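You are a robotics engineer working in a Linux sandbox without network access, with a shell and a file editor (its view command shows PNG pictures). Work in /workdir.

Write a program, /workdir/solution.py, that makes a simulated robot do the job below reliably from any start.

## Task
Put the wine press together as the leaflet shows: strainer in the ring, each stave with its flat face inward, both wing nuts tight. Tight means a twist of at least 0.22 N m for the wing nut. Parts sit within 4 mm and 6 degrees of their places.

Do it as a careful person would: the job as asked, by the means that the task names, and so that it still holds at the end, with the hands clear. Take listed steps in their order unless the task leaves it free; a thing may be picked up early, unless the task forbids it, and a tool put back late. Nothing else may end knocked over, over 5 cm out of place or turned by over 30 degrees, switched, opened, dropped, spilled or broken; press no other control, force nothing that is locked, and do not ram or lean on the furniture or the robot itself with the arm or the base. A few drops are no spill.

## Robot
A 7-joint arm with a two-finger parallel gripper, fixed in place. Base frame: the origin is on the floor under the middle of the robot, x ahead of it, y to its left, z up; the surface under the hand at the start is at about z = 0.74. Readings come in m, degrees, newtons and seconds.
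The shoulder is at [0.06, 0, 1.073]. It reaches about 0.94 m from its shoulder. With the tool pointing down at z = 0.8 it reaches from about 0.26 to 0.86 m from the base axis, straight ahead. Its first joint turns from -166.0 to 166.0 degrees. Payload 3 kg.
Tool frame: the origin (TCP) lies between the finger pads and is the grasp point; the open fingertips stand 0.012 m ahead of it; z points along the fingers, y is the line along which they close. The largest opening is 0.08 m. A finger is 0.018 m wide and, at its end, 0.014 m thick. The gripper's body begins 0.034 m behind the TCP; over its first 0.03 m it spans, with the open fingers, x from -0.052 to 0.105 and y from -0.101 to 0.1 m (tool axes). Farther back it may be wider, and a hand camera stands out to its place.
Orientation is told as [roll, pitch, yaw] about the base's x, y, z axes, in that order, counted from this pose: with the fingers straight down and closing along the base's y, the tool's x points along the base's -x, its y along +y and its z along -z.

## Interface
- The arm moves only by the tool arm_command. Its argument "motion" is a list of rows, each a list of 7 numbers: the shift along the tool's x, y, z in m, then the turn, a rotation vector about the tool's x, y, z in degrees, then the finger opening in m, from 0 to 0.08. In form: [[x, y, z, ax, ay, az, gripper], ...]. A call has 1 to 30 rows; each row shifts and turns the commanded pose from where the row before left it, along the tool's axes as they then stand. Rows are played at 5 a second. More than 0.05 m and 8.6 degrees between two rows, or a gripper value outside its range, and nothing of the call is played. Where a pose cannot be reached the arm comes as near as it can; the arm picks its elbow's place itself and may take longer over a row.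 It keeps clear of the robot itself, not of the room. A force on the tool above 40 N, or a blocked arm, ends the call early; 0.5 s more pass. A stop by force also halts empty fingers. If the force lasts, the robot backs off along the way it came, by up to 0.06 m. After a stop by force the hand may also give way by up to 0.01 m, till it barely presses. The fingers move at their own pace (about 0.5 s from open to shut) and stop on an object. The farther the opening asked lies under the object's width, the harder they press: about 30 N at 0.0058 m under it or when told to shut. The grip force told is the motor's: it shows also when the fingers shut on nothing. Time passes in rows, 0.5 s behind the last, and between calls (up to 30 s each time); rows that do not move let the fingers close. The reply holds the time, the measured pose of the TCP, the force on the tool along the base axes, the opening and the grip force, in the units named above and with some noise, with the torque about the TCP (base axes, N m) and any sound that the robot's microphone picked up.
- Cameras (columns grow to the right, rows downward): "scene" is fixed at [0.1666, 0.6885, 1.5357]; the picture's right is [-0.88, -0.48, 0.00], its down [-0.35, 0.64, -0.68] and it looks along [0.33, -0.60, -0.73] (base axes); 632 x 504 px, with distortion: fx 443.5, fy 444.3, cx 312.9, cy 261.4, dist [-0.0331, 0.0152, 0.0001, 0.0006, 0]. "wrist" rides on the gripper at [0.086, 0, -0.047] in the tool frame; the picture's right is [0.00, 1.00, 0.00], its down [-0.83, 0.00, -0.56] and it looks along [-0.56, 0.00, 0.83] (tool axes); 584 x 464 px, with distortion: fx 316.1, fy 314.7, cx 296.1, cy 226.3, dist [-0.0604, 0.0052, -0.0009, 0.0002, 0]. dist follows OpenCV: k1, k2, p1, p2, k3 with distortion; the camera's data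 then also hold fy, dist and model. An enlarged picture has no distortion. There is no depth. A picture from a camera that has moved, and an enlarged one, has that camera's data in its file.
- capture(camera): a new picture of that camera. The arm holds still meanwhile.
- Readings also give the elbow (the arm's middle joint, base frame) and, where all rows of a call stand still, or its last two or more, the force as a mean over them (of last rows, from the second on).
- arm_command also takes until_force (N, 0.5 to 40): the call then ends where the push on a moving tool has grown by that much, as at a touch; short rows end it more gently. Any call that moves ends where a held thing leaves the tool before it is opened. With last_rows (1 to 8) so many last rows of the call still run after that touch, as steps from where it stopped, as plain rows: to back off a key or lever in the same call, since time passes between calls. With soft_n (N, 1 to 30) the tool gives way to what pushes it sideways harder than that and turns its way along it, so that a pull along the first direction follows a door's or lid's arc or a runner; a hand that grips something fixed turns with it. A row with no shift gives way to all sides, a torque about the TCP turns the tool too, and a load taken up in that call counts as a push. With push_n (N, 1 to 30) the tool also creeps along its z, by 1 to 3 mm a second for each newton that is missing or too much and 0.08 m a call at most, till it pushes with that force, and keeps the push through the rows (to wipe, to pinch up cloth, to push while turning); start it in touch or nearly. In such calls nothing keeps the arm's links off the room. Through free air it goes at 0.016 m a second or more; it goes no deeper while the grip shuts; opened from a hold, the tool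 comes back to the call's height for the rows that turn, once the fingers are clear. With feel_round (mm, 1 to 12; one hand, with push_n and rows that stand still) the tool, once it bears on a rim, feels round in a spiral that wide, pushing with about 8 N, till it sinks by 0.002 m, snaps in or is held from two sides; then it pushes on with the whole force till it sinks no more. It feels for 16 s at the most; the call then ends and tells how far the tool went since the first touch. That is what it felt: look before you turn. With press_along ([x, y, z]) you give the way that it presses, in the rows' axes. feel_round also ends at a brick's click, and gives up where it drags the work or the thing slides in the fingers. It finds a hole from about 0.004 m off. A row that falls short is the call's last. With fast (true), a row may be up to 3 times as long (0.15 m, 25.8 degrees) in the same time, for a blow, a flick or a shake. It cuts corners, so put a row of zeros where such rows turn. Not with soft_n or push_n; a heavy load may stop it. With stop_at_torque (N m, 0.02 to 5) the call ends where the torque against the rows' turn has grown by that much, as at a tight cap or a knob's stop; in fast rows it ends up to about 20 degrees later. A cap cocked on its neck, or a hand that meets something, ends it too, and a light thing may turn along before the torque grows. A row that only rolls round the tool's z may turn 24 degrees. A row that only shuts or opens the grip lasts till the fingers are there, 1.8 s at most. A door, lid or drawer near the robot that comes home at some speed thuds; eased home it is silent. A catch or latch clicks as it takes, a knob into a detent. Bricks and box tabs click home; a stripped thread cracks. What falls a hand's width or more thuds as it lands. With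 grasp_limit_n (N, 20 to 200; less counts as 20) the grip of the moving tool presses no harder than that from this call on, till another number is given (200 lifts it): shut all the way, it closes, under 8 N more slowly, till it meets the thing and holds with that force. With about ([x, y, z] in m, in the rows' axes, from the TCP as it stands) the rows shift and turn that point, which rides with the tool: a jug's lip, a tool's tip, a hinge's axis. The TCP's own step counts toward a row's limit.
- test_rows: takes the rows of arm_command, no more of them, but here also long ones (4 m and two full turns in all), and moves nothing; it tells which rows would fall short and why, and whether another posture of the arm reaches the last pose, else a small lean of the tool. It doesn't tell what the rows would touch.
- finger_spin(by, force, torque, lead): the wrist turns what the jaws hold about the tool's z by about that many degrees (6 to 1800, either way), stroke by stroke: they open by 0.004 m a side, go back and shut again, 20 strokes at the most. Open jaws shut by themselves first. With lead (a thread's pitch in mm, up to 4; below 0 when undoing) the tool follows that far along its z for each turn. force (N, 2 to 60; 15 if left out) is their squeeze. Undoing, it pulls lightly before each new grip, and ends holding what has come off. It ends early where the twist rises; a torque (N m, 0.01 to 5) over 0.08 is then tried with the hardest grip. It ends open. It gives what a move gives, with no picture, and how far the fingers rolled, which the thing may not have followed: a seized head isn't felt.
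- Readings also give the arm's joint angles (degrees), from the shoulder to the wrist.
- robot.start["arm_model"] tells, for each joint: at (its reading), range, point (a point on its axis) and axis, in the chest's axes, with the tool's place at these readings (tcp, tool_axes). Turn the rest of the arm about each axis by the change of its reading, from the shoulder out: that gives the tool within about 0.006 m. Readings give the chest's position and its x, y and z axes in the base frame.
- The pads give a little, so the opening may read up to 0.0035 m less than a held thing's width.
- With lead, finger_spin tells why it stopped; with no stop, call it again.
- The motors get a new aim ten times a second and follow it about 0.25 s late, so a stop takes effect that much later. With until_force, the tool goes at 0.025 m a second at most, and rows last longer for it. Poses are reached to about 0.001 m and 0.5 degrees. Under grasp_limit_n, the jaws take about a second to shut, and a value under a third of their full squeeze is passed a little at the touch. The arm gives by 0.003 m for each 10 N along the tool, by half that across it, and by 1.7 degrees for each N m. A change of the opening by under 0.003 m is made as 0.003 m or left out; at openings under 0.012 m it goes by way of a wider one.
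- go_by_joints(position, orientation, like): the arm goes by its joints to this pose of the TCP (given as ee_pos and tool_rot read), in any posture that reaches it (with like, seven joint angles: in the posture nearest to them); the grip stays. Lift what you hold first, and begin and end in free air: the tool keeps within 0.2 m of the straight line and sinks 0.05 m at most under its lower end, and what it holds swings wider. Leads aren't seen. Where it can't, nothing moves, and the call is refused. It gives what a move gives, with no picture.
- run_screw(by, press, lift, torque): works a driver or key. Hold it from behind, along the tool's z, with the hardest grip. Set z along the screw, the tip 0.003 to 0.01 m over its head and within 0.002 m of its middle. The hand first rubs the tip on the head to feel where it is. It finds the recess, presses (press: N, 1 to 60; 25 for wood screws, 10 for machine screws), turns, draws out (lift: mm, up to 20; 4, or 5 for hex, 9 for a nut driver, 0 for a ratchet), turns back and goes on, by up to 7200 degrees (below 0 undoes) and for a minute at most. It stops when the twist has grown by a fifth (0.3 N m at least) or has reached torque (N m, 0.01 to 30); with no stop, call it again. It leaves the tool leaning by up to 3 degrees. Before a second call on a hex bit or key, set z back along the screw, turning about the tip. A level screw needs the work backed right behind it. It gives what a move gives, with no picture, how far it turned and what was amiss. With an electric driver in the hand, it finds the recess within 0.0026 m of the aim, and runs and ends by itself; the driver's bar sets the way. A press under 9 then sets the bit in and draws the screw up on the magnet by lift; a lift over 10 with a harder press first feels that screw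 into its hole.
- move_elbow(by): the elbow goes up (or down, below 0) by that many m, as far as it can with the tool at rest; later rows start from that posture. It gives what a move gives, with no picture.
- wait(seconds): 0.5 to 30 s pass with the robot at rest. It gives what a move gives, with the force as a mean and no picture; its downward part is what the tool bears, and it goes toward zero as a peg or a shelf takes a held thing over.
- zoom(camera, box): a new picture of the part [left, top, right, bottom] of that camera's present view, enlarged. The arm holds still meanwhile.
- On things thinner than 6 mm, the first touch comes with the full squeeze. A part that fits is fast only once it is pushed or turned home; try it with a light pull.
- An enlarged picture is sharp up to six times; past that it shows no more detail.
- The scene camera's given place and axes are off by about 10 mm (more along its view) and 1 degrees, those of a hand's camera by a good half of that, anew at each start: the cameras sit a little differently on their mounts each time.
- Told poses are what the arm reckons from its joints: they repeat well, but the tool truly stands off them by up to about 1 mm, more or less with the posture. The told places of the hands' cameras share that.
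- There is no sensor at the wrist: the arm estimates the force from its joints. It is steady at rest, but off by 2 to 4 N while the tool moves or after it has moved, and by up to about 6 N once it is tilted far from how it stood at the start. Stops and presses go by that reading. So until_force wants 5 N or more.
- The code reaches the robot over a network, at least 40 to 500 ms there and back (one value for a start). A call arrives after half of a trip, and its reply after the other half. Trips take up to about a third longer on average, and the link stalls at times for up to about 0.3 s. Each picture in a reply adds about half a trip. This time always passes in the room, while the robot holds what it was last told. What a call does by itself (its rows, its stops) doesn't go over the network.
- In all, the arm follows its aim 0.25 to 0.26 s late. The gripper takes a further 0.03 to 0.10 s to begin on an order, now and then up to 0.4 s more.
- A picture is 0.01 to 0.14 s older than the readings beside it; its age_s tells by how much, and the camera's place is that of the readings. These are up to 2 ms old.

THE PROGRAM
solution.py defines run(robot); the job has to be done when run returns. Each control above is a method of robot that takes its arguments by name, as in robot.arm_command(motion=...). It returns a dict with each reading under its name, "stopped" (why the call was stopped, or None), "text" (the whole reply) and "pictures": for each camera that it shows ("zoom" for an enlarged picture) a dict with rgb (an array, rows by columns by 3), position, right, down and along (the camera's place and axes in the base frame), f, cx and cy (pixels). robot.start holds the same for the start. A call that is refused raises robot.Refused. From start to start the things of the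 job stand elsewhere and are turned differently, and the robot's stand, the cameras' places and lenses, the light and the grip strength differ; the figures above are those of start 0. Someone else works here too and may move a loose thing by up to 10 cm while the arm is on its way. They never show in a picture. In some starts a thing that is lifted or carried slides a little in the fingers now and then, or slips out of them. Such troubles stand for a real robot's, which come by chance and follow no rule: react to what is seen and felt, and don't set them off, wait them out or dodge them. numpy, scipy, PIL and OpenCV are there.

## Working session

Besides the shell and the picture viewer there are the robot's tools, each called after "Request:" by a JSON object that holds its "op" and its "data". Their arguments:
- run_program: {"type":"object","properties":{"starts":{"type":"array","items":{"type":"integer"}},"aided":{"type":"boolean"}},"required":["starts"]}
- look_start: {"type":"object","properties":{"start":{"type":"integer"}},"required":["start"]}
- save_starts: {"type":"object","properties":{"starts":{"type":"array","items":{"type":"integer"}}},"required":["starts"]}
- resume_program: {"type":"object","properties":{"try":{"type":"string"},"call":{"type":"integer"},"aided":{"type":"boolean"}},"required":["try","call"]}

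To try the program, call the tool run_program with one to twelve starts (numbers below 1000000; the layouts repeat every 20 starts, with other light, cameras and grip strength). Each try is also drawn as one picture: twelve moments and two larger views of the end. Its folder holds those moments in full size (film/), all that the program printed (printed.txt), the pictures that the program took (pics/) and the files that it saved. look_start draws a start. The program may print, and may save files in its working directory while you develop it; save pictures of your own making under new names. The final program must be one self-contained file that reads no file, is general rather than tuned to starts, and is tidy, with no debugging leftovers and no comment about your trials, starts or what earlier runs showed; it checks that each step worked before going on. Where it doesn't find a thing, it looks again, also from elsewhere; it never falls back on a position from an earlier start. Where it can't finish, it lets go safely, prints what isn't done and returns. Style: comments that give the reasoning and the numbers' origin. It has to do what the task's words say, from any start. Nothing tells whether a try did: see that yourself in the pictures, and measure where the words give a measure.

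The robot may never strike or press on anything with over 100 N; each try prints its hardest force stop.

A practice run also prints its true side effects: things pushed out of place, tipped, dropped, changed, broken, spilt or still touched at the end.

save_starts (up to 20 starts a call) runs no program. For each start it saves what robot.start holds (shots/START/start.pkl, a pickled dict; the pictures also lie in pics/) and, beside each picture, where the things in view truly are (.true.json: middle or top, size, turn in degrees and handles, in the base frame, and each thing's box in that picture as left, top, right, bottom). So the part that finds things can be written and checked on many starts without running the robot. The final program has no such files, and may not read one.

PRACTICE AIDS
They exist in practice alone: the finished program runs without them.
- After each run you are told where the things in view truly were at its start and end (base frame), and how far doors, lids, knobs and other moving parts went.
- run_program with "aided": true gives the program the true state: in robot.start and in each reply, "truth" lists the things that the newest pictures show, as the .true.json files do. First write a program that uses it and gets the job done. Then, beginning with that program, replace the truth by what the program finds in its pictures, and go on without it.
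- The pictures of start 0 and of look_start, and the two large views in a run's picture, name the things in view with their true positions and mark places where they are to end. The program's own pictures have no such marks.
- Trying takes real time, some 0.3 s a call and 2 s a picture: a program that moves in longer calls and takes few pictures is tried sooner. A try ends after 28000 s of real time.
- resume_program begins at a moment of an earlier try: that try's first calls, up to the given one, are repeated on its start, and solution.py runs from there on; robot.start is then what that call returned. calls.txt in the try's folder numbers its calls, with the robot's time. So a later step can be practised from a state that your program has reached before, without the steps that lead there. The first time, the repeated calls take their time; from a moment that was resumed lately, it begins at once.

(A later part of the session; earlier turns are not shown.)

```bash
cd /workdir && awk '/===== stave 11 0/{f=1} /===== stave 12 0/{f=0} f' runs/034_start14/log.txt | grep -v "fit .*\(pan\|rack\|crossbar\)" | cut -c1-170 > /tmp/a.txt; head -36 /tmp/a.txt; echo ...; tail -32 /tmp/a.txt; echo; awk '/===== stave 11 0/{f=1} /===== stave 12 0/{f=0} f' runs/034_start2/log.txt | grep -v "fit .*\(pan\|rack\|crossbar\)" | cut -c1-170 > /tmp/b.txt; head -36 /tmp/b.txt; echo ...; tail -28 /tmp/b.txt
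```

```text
 655.5 ===== stave 11 0
 655.5   choose 0.5s cost 0 open 0.021 [[0.66, -74.49, -0.0, -0.0], [0.53, -37.76, 0.17, -0.05]]
 660.1 review  1s True
 660.1   fit 198_stave pic 141  0.94 [ 0.5 -0.3 -0.1][0.1 0.1 0.2] [[0.6647 0.2773 0.7461] yaw -139.6 lean 0.2]
 665.1   feel False left [-0.2 -0.  -0.5] | p [0.6634 0.2765 0.8686] pol [-74.   0.  -0.] F [0.8, 0.8, 0.4] T [-0.09, 0.08, 0.16] w 0.0216 
 666.1   fit 199_stave pic 142  0.82 [ 0.1 -0.1 -0.5][-0.4  0.1 -0. ] [[0.6647 0.2772 0.7455] yaw -139.6 lean 0.3]
 670.1   feel False left [-0.4 -0.5 -0. ] | p [0.664  0.2763 0.8326] pol [-74.  -0.  -0.] F [1.4, 1.1, -1.2] T [-0.18, 0.13, 0.09] w 0.0216 
 672.2   grip 0.0 29.6 | p [0.6639 0.2762 0.8327] pol [-74.  -0.  -0.] F [0.9, 0.7, -1.0] T [-0.22, 0.17, 0.09] w 0.0124 
 673.6 take stave 13s 
 673.6   choose 0.4s cost 0 open 0.018 [[0.53, -38.03, -0.08, -0.15]]
 678.4   fit 200_stave pic 143 HELD 0.72 [ 0.5  0.8 -0.3][-1.   0.4 -0. ] [[0.4529 0.3603 0.9511] yaw -85.6 lean 1.0]
 678.4   fit 201_stave pic 143 HELD 0.45 [ 3.5  1.5 -5.1][-1.7 -0.7 -0. ] [[0.4562 0.3581 0.9463] yaw 94.4 lean 2.1]
 678.4   fit 202_stave pic 143 HELD 0.74 [0.1 0.9 0.7][0.2 0.6 0. ] [[0.4526 0.3605 0.9521] yaw -85.5 lean 1.0]
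 678.4   fit 203_stave pic 143 HELD 0.69 [ 1.3  0.8 10.7][1.4 0.5 0. ] [[0.4539 0.3604 0.9502] yaw -85.5 lean 1.8]
 678.4   fit 204_stave pic 143 HELD 0.74 [14.9  2.  -0.1][10.1  0.6  0.2] [[0.4523 0.3605 0.9526] yaw -85.5 lean 0.9]
 678.4   fit 205_stave pic 143 HELD 0.79 [-11.    0.3   0.6][-7.2  0.8 -0.1] [[0.4566 0.361  0.9534] yaw -85.6 lean 3.1]
 678.4   fit 206_stave pic 143 HELD 0.69 [-8.8 -1.4  5. ][-3.7 -0.3 -0.1] [[0.414  0.3559 0.9616] yaw -85.6 lean 23.5]
 678.4   fit 207_stave pic 143 HELD 0.64 [-20.1  -0.8  -4.8][-13.    0.5  -0.2] [[0.462  0.3609 0.9521] yaw -85.6 lean 7.2]
 678.4 review  1s True
 678.4   fit 209_ring pic 145  0.98 [0.3 0.1 0.6][-0.   0.   0.1] [[0.4473 0.4167 0.7859] yaw -25.2 lean 0.2]
 678.4 bring  9s 
 686.8   feel False left [ 0.3 -0.4  0.6] | p [0.4518 0.3586 0.8975] pol [-38.   1.   2.] F [0.4, 1.8, -1.7] T [-0.29, 0.09, 0.13] w 0.0124 
 687.9   fit 210_stave pic 146 HELD 0.69 [0.1 0.  1.4][ 0. -0. -0.] [[0.4519 0.3607 0.8139] yaw -85.2 lean 0.3]
 687.9   fit 211_stave pic 146 HELD 0.72 [-0.  -0.  -0.5][ 0. -0. -0.] [[0.4518 0.3607 0.812 ] yaw -85.2 lean 0.3]
 687.9   fit 212_stave pic 146 HELD 0.63 [0.3 0.1 6.6][ 0. -0. -0.] [[0.4515 0.3606 0.8071] yaw -85.2 lean 0.3]
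 687.9   fit 213_ring pic 147  0.97 [-0.1 -0.2 -0.3][-0.  0.  0.] [[0.4471 0.4165 0.7856] yaw -25.2 lean 0.2]
 691.9   feel True left [  0.4  -0.5 -20. ] | p [0.4515 0.3585 0.8913] pol [-38.   1.   2.] F [-0.2, 1.3, -0.9] T [-0.24, 0.05, 0.07] w 0.0124 stopped in row 2: the force
 692.9   fit 214_stave pic 148 HELD 0.68 [-0.1 -0.  -1.8][0. 0. 0.] [[0.4515 0.3603 0.8056] yaw -85.2 lean 0.2]
 692.9   fit 215_stave pic 148 HELD 0.64 [-0.1 -0.  -1.4][0. 0. 0.] [[0.4515 0.3603 0.806 ] yaw -85.2 lean 0.2]
 692.9   fit 216_stave pic 148 HELD 0.53 [0.2 0.1 4.4][0. 0. 0.] [[0.4512 0.3602 0.7999] yaw -85.2 lean 0.2]
 695.9   feel False left [-0.8 -0.   0.1] | p [0.4527 0.358  0.898 ] pol [-38.   1.   3.] F [-0.2, 1.1, -2.4] T [-0.15, 0.07, 0.07] w 0.0124 
 696.9   fit 217_stave pic 149 HELD 0.56 [-0.  -0.  -0.5][ 0.  0. -0.] [[0.4524 0.3593 0.812 ] yaw -85.2 lean 0.2]
 696.9   fit 218_stave pic 149 HELD 0.56 [-0.  -0.  -0.5][ 0.  0. -0.] [[0.4524 0.3593 0.812 ] yaw -85.2 lean 0.2]
 696.9   fit 219_stave pic 149 HELD 0.48 [0.2 0.1 4.2][ 0.  0. -0.] [[0.4521 0.3592 0.8046] yaw -85.2 lean 0.2]
 696.9   fit 220_ring pic 150  0.94 [-0.1  0.2 -0.4][ 0. -0. -0.] [[0.447  0.4167 0.7852] yaw -25.2 lean 0.2]
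 701.1   feel True left [ -0.3  -0.2 -17.8] | p [0.4521 0.3584 0.891 ] pol [-38.   1.   3.] F [0.6, 0.8, -0.7] T [-0.18, 0.28, 0.04] w 0.0124 stopped in row 2: the force 
...
 806.2   feel False left [ 0.1 -0.  -0.2] | p [0.4432 0.3573 0.8973] pol [-46.   1.   2.] F [0.1, 1.1, -2.3] T [-0.19, 0.13, -0.02] w 0.0124 
 807.3   fit 299_stave pic 185 HELD 0.34 [-0.1 -0.  -1.6][-0. -0.  0.] [[0.4432 0.359  0.8109] yaw -92.8 lean 0.2]
 807.3   fit 300_stave pic 185 HELD 0.4 [-0.3 -0.1 -5.3][-0. -0.  0.] [[0.4431 0.3589 0.8073] yaw -92.8 lean 0.2]
 807.3   fit 301_stave pic 185 HELD 0.33 [0.1 0.  2.9][-0. -0.  0.] [[0.4429 0.3589 0.8035] yaw -92.8 lean 0.2]
 807.3   fit 302_ring pic 186  0.91 [-0.   1.  -0.3][ 0.  -0.  -2.1] [[0.4461 0.417  0.7852] yaw -34.7 lean 0.2]
 811.3   feel True left [ -0.3  -0.3 -20. ] | p [0.4426 0.3566 0.8918] pol [-48.   2.   2.] F [1.3, 0.8, -0.4] T [-0.28, 0.18, 0.22] w 0.0124 stopped in row 2: the force 
 812.4   fit 303_stave pic 187 HELD 0.71 [-0.  -0.  -0.2][0. 0. 0.] [[0.4432 0.3587 0.8069] yaw -94.5 lean 0.4]
 812.4   fit 304_stave pic 187 HELD 0.69 [-0.  -0.  -0.2][0. 0. 0.] [[0.4432 0.3587 0.8069] yaw -94.5 lean 0.4]
 812.4   fit 305_stave pic 187 HELD 0.48 [0.1 0.  2.9][0. 0. 0.] [[0.4428 0.3586 0.798 ] yaw -94.5 lean 0.4]
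 813.6 !! set_in the stave does not go in
 816.1 recover  2s 
 816.1 ===== stave 11 1
 816.1   choose 0.3s cost 0 open 0.018 [[0.52, -48.19, 1.47, 2.32]]
 819.1   fit 306_stave pic 188 HELD 0.89 [-6.3 -0.  -0.7][-3.9 -0.1 -0. ] [[0.4356 0.3604 0.9517] yaw -95.0 lean 3.9]
 819.1 review  1s True
 819.1   fit 308_ring pic 190  1.0 [-0.2  0.2  0.5][ 0.  -0.  -0.1] [[0.4459 0.4172 0.7857] yaw -34.8 lean 0.2]
 819.1 bring  5s 
 826.7   feel False left [ 0.3 -0.7 -1. ] | p [0.4411 0.3598 0.8993] pol [-49.  -1.  -0.] F [1.4, 1.7, -1.1] T [-0.13, 0.2, 0.16] w 0.0124 
 827.8   fit 309_stave pic 191 HELD 0.29 [-0.   0.   0.4][ 0.  0. -0.] [[0.4408 0.3612 0.814 ] yaw -95.0 lean 0.2]
 827.8   fit 310_stave pic 191 HELD 0.24 [-0.   0.   0.5][ 0.  0. -0.] [[0.4408 0.3612 0.8141] yaw -95.0 lean 0.2]
 827.8   fit 311_stave pic 191 HELD 0.31 [-0.3  0.1 11.6][ 0.  0. -0.] [[0.4408 0.3612 0.8133] yaw -95.0 lean 0.2]
 827.8   fit 312_ring pic 192  0.94 [ 0.1 -0.  -0.1][-0.  0.  0.] [[0.4461 0.4172 0.7856] yaw -34.8 lean 0.2]
 831.5   feel False left [-0.2 -0.4 -2.4] | p [0.4417 0.3594 0.8756] pol [-48.  -1.  -0.] F [1.6, 1.3, 2.7] T [-0.31, 0.27, 0.12] w 0.0124 
 832.6   fit 313_stave pic 193 HELD 0.23 [-0.   0.   0.1][ 0.  0. -0.] [[0.4413 0.3607 0.7899] yaw -94.6 lean 0.2]
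 832.6   fit 314_stave pic 193 HELD 0.24 [-0.   0.   0.1][ 0.  0. -0.] [[0.4413 0.3607 0.7899] yaw -94.6 lean 0.2]
 832.6   fit 315_stave pic 193 HELD 0.38 [-0.1  0.1  6.2][ 0.  0. -0.] [[0.4415 0.3606 0.7841] yaw -94.6 lean 0.2]
 832.6 set_in  20s 
 835.1   grip 0.019 0.2 | p [0.4419 0.3593 0.8734] pol [-48.  -1.  -0.] F [1.7, 1.6, -0.1] T [-0.16, 0.19, 0.14] w 0.0184 
 836.5 let_go  5s 
 838.6   fit 316_stave pic 194  0.91 [0.7 1.2 0.2][0.6 0.1 0.2] [[0.442  0.3615 0.7896] yaw -94.6 lean 0.6]
 838.6   fit 317_stave pic 194  0.89 [ 0.5  1.2 -5.6][0.6 0.2 0.2] [[0.4418 0.3616 0.7898] yaw -94.6 lean 0.6]
 838.6 inspect stave 2s (array([0.0002, 0.0011, 0.0002]), np.float64(0.6519470119755523))

 837.2 ===== stave 11 0
 837.2   choose 0.8s cost 0 open 0.021 [[0.59, -69.2, -0.0, -0.0], [0.41, -28.61, -0.01, -0.01]]
 846.3 review  1s True
 846.3   fit 221_stave pic 159  0.9 [-0.3 -0.4 -0.6][0.1 0.  0.2] [[0.6233 0.1822 0.7467] yaw -141.1 lean 0.1]
 851.9   feel False left [-0.1  0.2 -0.7] | p [0.622  0.1812 0.8694] pol [-69.  -0.  -0.] F [-2.4, 0.8, 3.2] T [-0.1, -0.39, -0.08] w 0.0217 
 853.0   fit 222_stave pic 160  0.83 [ 0.2 -0.1 -0.4][-0.5 -0.  -0.5] [[0.6235 0.1821 0.7463] yaw -141.6 lean 0.4]
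 857.4   feel False left [ 0.2  0.4 -0.2] | p [0.6225 0.1803 0.8335] pol [-69.   1.   0.] F [-3.2, -0.3, 1.8] T [0.17, -0.34, -0.05] w 0.0217 
 859.7   grip 0.0 20.9 | p [0.6224 0.1803 0.8336] pol [-69.   1.   0.] F [-3.2, -0.4, 1.9] T [0.17, -0.33, -0.04] w 0.0125 
 861.2 take stave 16s 
 861.2   choose 0.6s cost 0 open 0.019 [[0.41, -28.49, 0.12, 0.16]]
 866.5   fit 223_stave pic 161 HELD 0.89 [ 0.1  0.6 -0.1][ 0.2  0.7 -0. ] [[0.3942 0.245  0.9514] yaw -82.6 lean 0.7]
 866.5 review  1s True
 866.5   fit 226_ring pic 163  0.96 [-0.  -0.3 -0.1][0.  0.  0.2] [[0.3869 0.3006 0.7862] yaw -22.4 lean 0.0]
 866.5 bring  9s 
 875.0   feel False left [ 1.3 -0.3  1.7] | p [0.3935 0.2433 0.8989] pol [-28.  -0.   1.] F [-2.2, -0.4, 0.9] T [0.14, -0.35, 0.15] w 0.0125 
 876.1   fit 227_stave pic 164 HELD 0.87 [0.  0.  0.3][ 0. -0. -0.] [[0.3935 0.2445 0.812 ] yaw -82.1 lean 0.1]
 876.1   fit 228_ring pic 165  0.9 [ 0.1 -0.  -0. ][0.  0.  0.1] [[0.387  0.3006 0.7862] yaw -22.3 lean 0.0]
 880.6   feel True left [  0.7  -0.4 -17. ] | p [0.3943 0.2434 0.8923] pol [-28.  -0.   1.] F [-1.6, -0.1, 2.2] T [0.04, -0.24, 0.12] w 0.0125 stopped in row 2: the force
 881.7   fit 229_stave pic 166 HELD 0.74 [-0.  -0.  -0.5][ 0. -0. -0.] [[0.3941 0.2446 0.8047] yaw -82.1 lean 0.1]
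 881.7   fit 230_stave pic 166 HELD 0.74 [-0.  -0.  -0.5][ 0. -0. -0.] [[0.3941 0.2446 0.8047] yaw -82.1 lean 0.1]
 881.7   fit 231_stave pic 166 HELD 0.54 [0.  0.1 9.1][ 0. -0. -0.] [[0.3941 0.2446 0.8023] yaw -82.1 lean 0.1]
 885.3   feel False left [-0.4  0.  -0.6] | p [0.3954 0.243  0.9013] pol [-28.  -0.   1.] F [-2.5, 1.8, 0.0] T [-0.13, -0.37, 0.05] w 0.0125 
 886.5   fit 232_stave pic 167 HELD 0.7 [0.  0.  0.5][ 0. -0.  0.] [[0.3944 0.2442 0.814 ] yaw -82.4 lean 0.2]
 886.5   fit 233_stave pic 167 HELD 0.7 [0.  0.  0.5][ 0. -0.  0.] [[0.3944 0.2442 0.814 ] yaw -82.4 lean 0.2]
 886.5   fit 234_stave pic 167 HELD 0.5 [0.1 0.1 8.5][ 0. -0.  0.] [[0.3944 0.2441 0.8099] yaw -82.4 lean 0.2]
 886.5   fit 235_ring pic 168  0.88 [ 0. -0.  0.][-0.  -0.  -0.1] [[0.387  0.3006 0.7862] yaw -22.4 lean 0.0]
 891.3   feel True left [ -0.   -0.1 -16.8] | p [0.395  0.2431 0.892 ] pol [-28.  -0.   1.] F [-1.5, -0.1, 1.0] T [0.12, -0.31, 0.06] w 0.0125 stopped in row 2: the force
 892.5   fit 236_stave pic 169 HELD 0.6 [0.  0.  0.7][-0. -0.  0.] [[0.3946 0.2443 0.8056] yaw -82.4 lean 0.1]
 892.5   fit 237_stave pic 169 HELD 0.6 [0.  0.  0.7][-0. -0.  0.] [[0.3946 0.2443 0.8056] yaw -82.4 lean 0.1]
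 892.5   fit 238_stave pic 169 HELD 0.55 [0.  0.  4.1][-0. -0.  0.] [[0.3945 0.2442 0.797 ] yaw -82.4 lean 0.1]
 895.9   feel False left [ 0.1  0.5 -0.2] | p [0.3949 0.2425 0.8998] pol [-28.  -0.   1.] F [-1.6, 1.8, 0.6] T [-0.11, -0.27, 0.04] w 0.0125 
 897.0   fit 239_stave pic 170 HELD 0.79 [-0.  -0.  -0.1][ 0. -0.  0.] [[0.3942 0.2436 0.8134] yaw -82.4 lean 0.2]
 897.0   fit 240_ring pic 171  0.94 [-0.1 -0.1 -0. ][-0. -0. -0.] [[0.3869 0.3005 0.7861] yaw -22.4 lean 0.0]
 901.6   feel True left [ -0.4  -0.7 -16.9] | p [0.3965 0.2436 0.8915] pol [-28.  -1.   1.] F [-3.1, 1.8, 2.8] T [0.04, -0.46, 0.07] w 0.0125 stopped in row 2: the force 
 902.7   fit 241_stave pic 172 HELD 0.46 [0. 0. 1.][ 0.  0. -0.] [[0.3964 0.2446 0.8061] yaw -82.4 lean 0.2]
 902.7   fit 242_stave pic 172 HELD 0.46 [0. 0. 1.][ 0.  0. -0.] [[0.3964 0.2446 0.8061] yaw -82.4 lean 0.2]
...
1014.3   fit 313_ring pic 204  0.91 [ 0.3 -0.1  0.1][-0.  -0.  -0.4] [[0.385  0.3021 0.7863] yaw -29.1 lean 0.0]
1018.8   feel True left [  0.1  -0.4 -18.6] | p [0.3872 0.2423 0.891 ] pol [-35.  -0.   0.] F [-1.6, 1.0, 1.3] T [-0.07, -0.23, -0.06] w 0.0125 stopped in row 2: the forc
1020.0   fit 314_stave pic 205 HELD 0.54 [-0.  -0.  -0.3][-0.  0.  0.] [[0.3873 0.2436 0.8066] yaw -89.0 lean 0.2]
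1020.0   fit 315_stave pic 205 HELD 0.55 [-0.  -0.  -0.3][-0.  0.  0.] [[0.3873 0.2436 0.8066] yaw -89.0 lean 0.2]
1020.0   fit 316_stave pic 205 HELD 0.39 [0.  0.  5.1][-0.  0.  0.] [[0.3872 0.2436 0.8   ] yaw -89.0 lean 0.2]
1021.5 !! set_in the stave does not go in
1023.9 recover  2s 
1023.9 ===== stave 11 1
1023.9   choose 0.4s cost 0 open 0.019 [[0.41, -35.8, -0.27, 0.68]]
1027.2   fit 317_stave pic 206 HELD 0.9 [-3.3 -0.3 -0.1][-1.9 -0.1 -0. ] [[0.3833 0.2445 0.9517] yaw -89.0 lean 2.2]
1027.2 review  1s True
1027.2   fit 319_ring pic 208  0.98 [-0.   0.2  0.3][-0. -0. -0.] [[0.385  0.3022 0.7866] yaw -29.1 lean 0.0]
1027.2 bring  5s 
1035.8   feel False left [-0.9  0.3 -0.8] | p [0.3875 0.2439 0.8989] pol [-36.  -1.  -1.] F [-1.0, 1.4, 0.3] T [-0.08, -0.12, -0.02] w 0.0125 
1036.9   fit 320_stave pic 209 HELD 0.7 [ 0.  -0.  -0.3][-0.  0.  0.] [[0.3868 0.2451 0.8142] yaw -89.0 lean 0.1]
1036.9   fit 321_stave pic 209 HELD 0.7 [ 0.  -0.  -0.3][-0.  0.  0.] [[0.3868 0.2451 0.8142] yaw -89.0 lean 0.1]
1036.9   fit 322_stave pic 209 HELD 0.7 [-0.3  0.1 11.7][-0.  0.  0.] [[0.3868 0.2451 0.8142] yaw -89.0 lean 0.1]
1036.9   fit 323_ring pic 210  0.92 [-0.2  0.  -0.2][0.  0.  0.1] [[0.3848 0.3023 0.7864] yaw -29.0 lean 0.0]
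1042.3   feel False left [-0.1 -0.1 -1.8] | p [0.3866 0.2443 0.875 ] pol [-36.  -1.  -1.] F [-0.1, 0.4, 7.4] T [-0.06, -0.12, -0.01] w 0.0125 
1043.5   fit 324_stave pic 211 HELD 0.65 [ 0. -0. -0.][-0. -0. -0.] [[0.386  0.2454 0.7902] yaw -89.0 lean 0.1]
1043.5   fit 325_stave pic 211 HELD 0.65 [ 0. -0. -0.][-0. -0. -0.] [[0.386  0.2454 0.7902] yaw -89.0 lean 0.1]
1043.5   fit 326_stave pic 211 HELD 0.43 [-0.2  0.   6.1][-0. -0. -0.] [[0.3862 0.2454 0.7843] yaw -89.0 lean 0.1]
1043.5 set_in  21s 
1047.0   grip 0.019 0.0 | p [0.3867 0.2442 0.875 ] pol [-36.  -1.  -1.] F [-1.2, 1.0, 2.5] T [-0.01, -0.13, -0.01] w 0.0186 
1048.5 let_go  7s 
1050.8   fit 327_stave pic 212  0.92 [ 0.4  0.6 -0.1][0.5 0.3 0. ] [[0.3862 0.2459 0.7903] yaw -89.0 lean 0.6]
1050.8   fit 328_stave pic 212  0.91 [ 0.3  0.6 -5.9][0.6 0.3 0. ] [[0.3861 0.2459 0.7905] yaw -89.0 lean 0.7]
1050.8 inspect stave 2s (array([-0.0001,  0.0003, -0.0001]), np.float64(0.6057569448848672))
```

```bash
cd /workdir; ls; wc -l src/*.py; cat mk.sh; ls runs | tail -12
```

```text
__pycache__
bak
dev
lg.sh
mk.sh
mont.py
pics
runs
shots
solution.py
src
start0
v
   348 src/a_geometry.py
   258 src/b_vision.py
   234 src/c_arm.py
   491 src/d_bench.py
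   358 src/e_handler.py
   127 src/f_strays.py
   192 src/g_nuts.py
   144 src/h_job.py
  2152 total
#!/bin/sh
cd /workdir; cat src/[a-y]_*.py "$@" > solution.py; python3 -m py_compile solution.py
030_start14
030_start15
030_start19
031_start14
032_start14
033_start14
034_start14
034_start15
034_start2
034_start3
034_start4
034_start5
```

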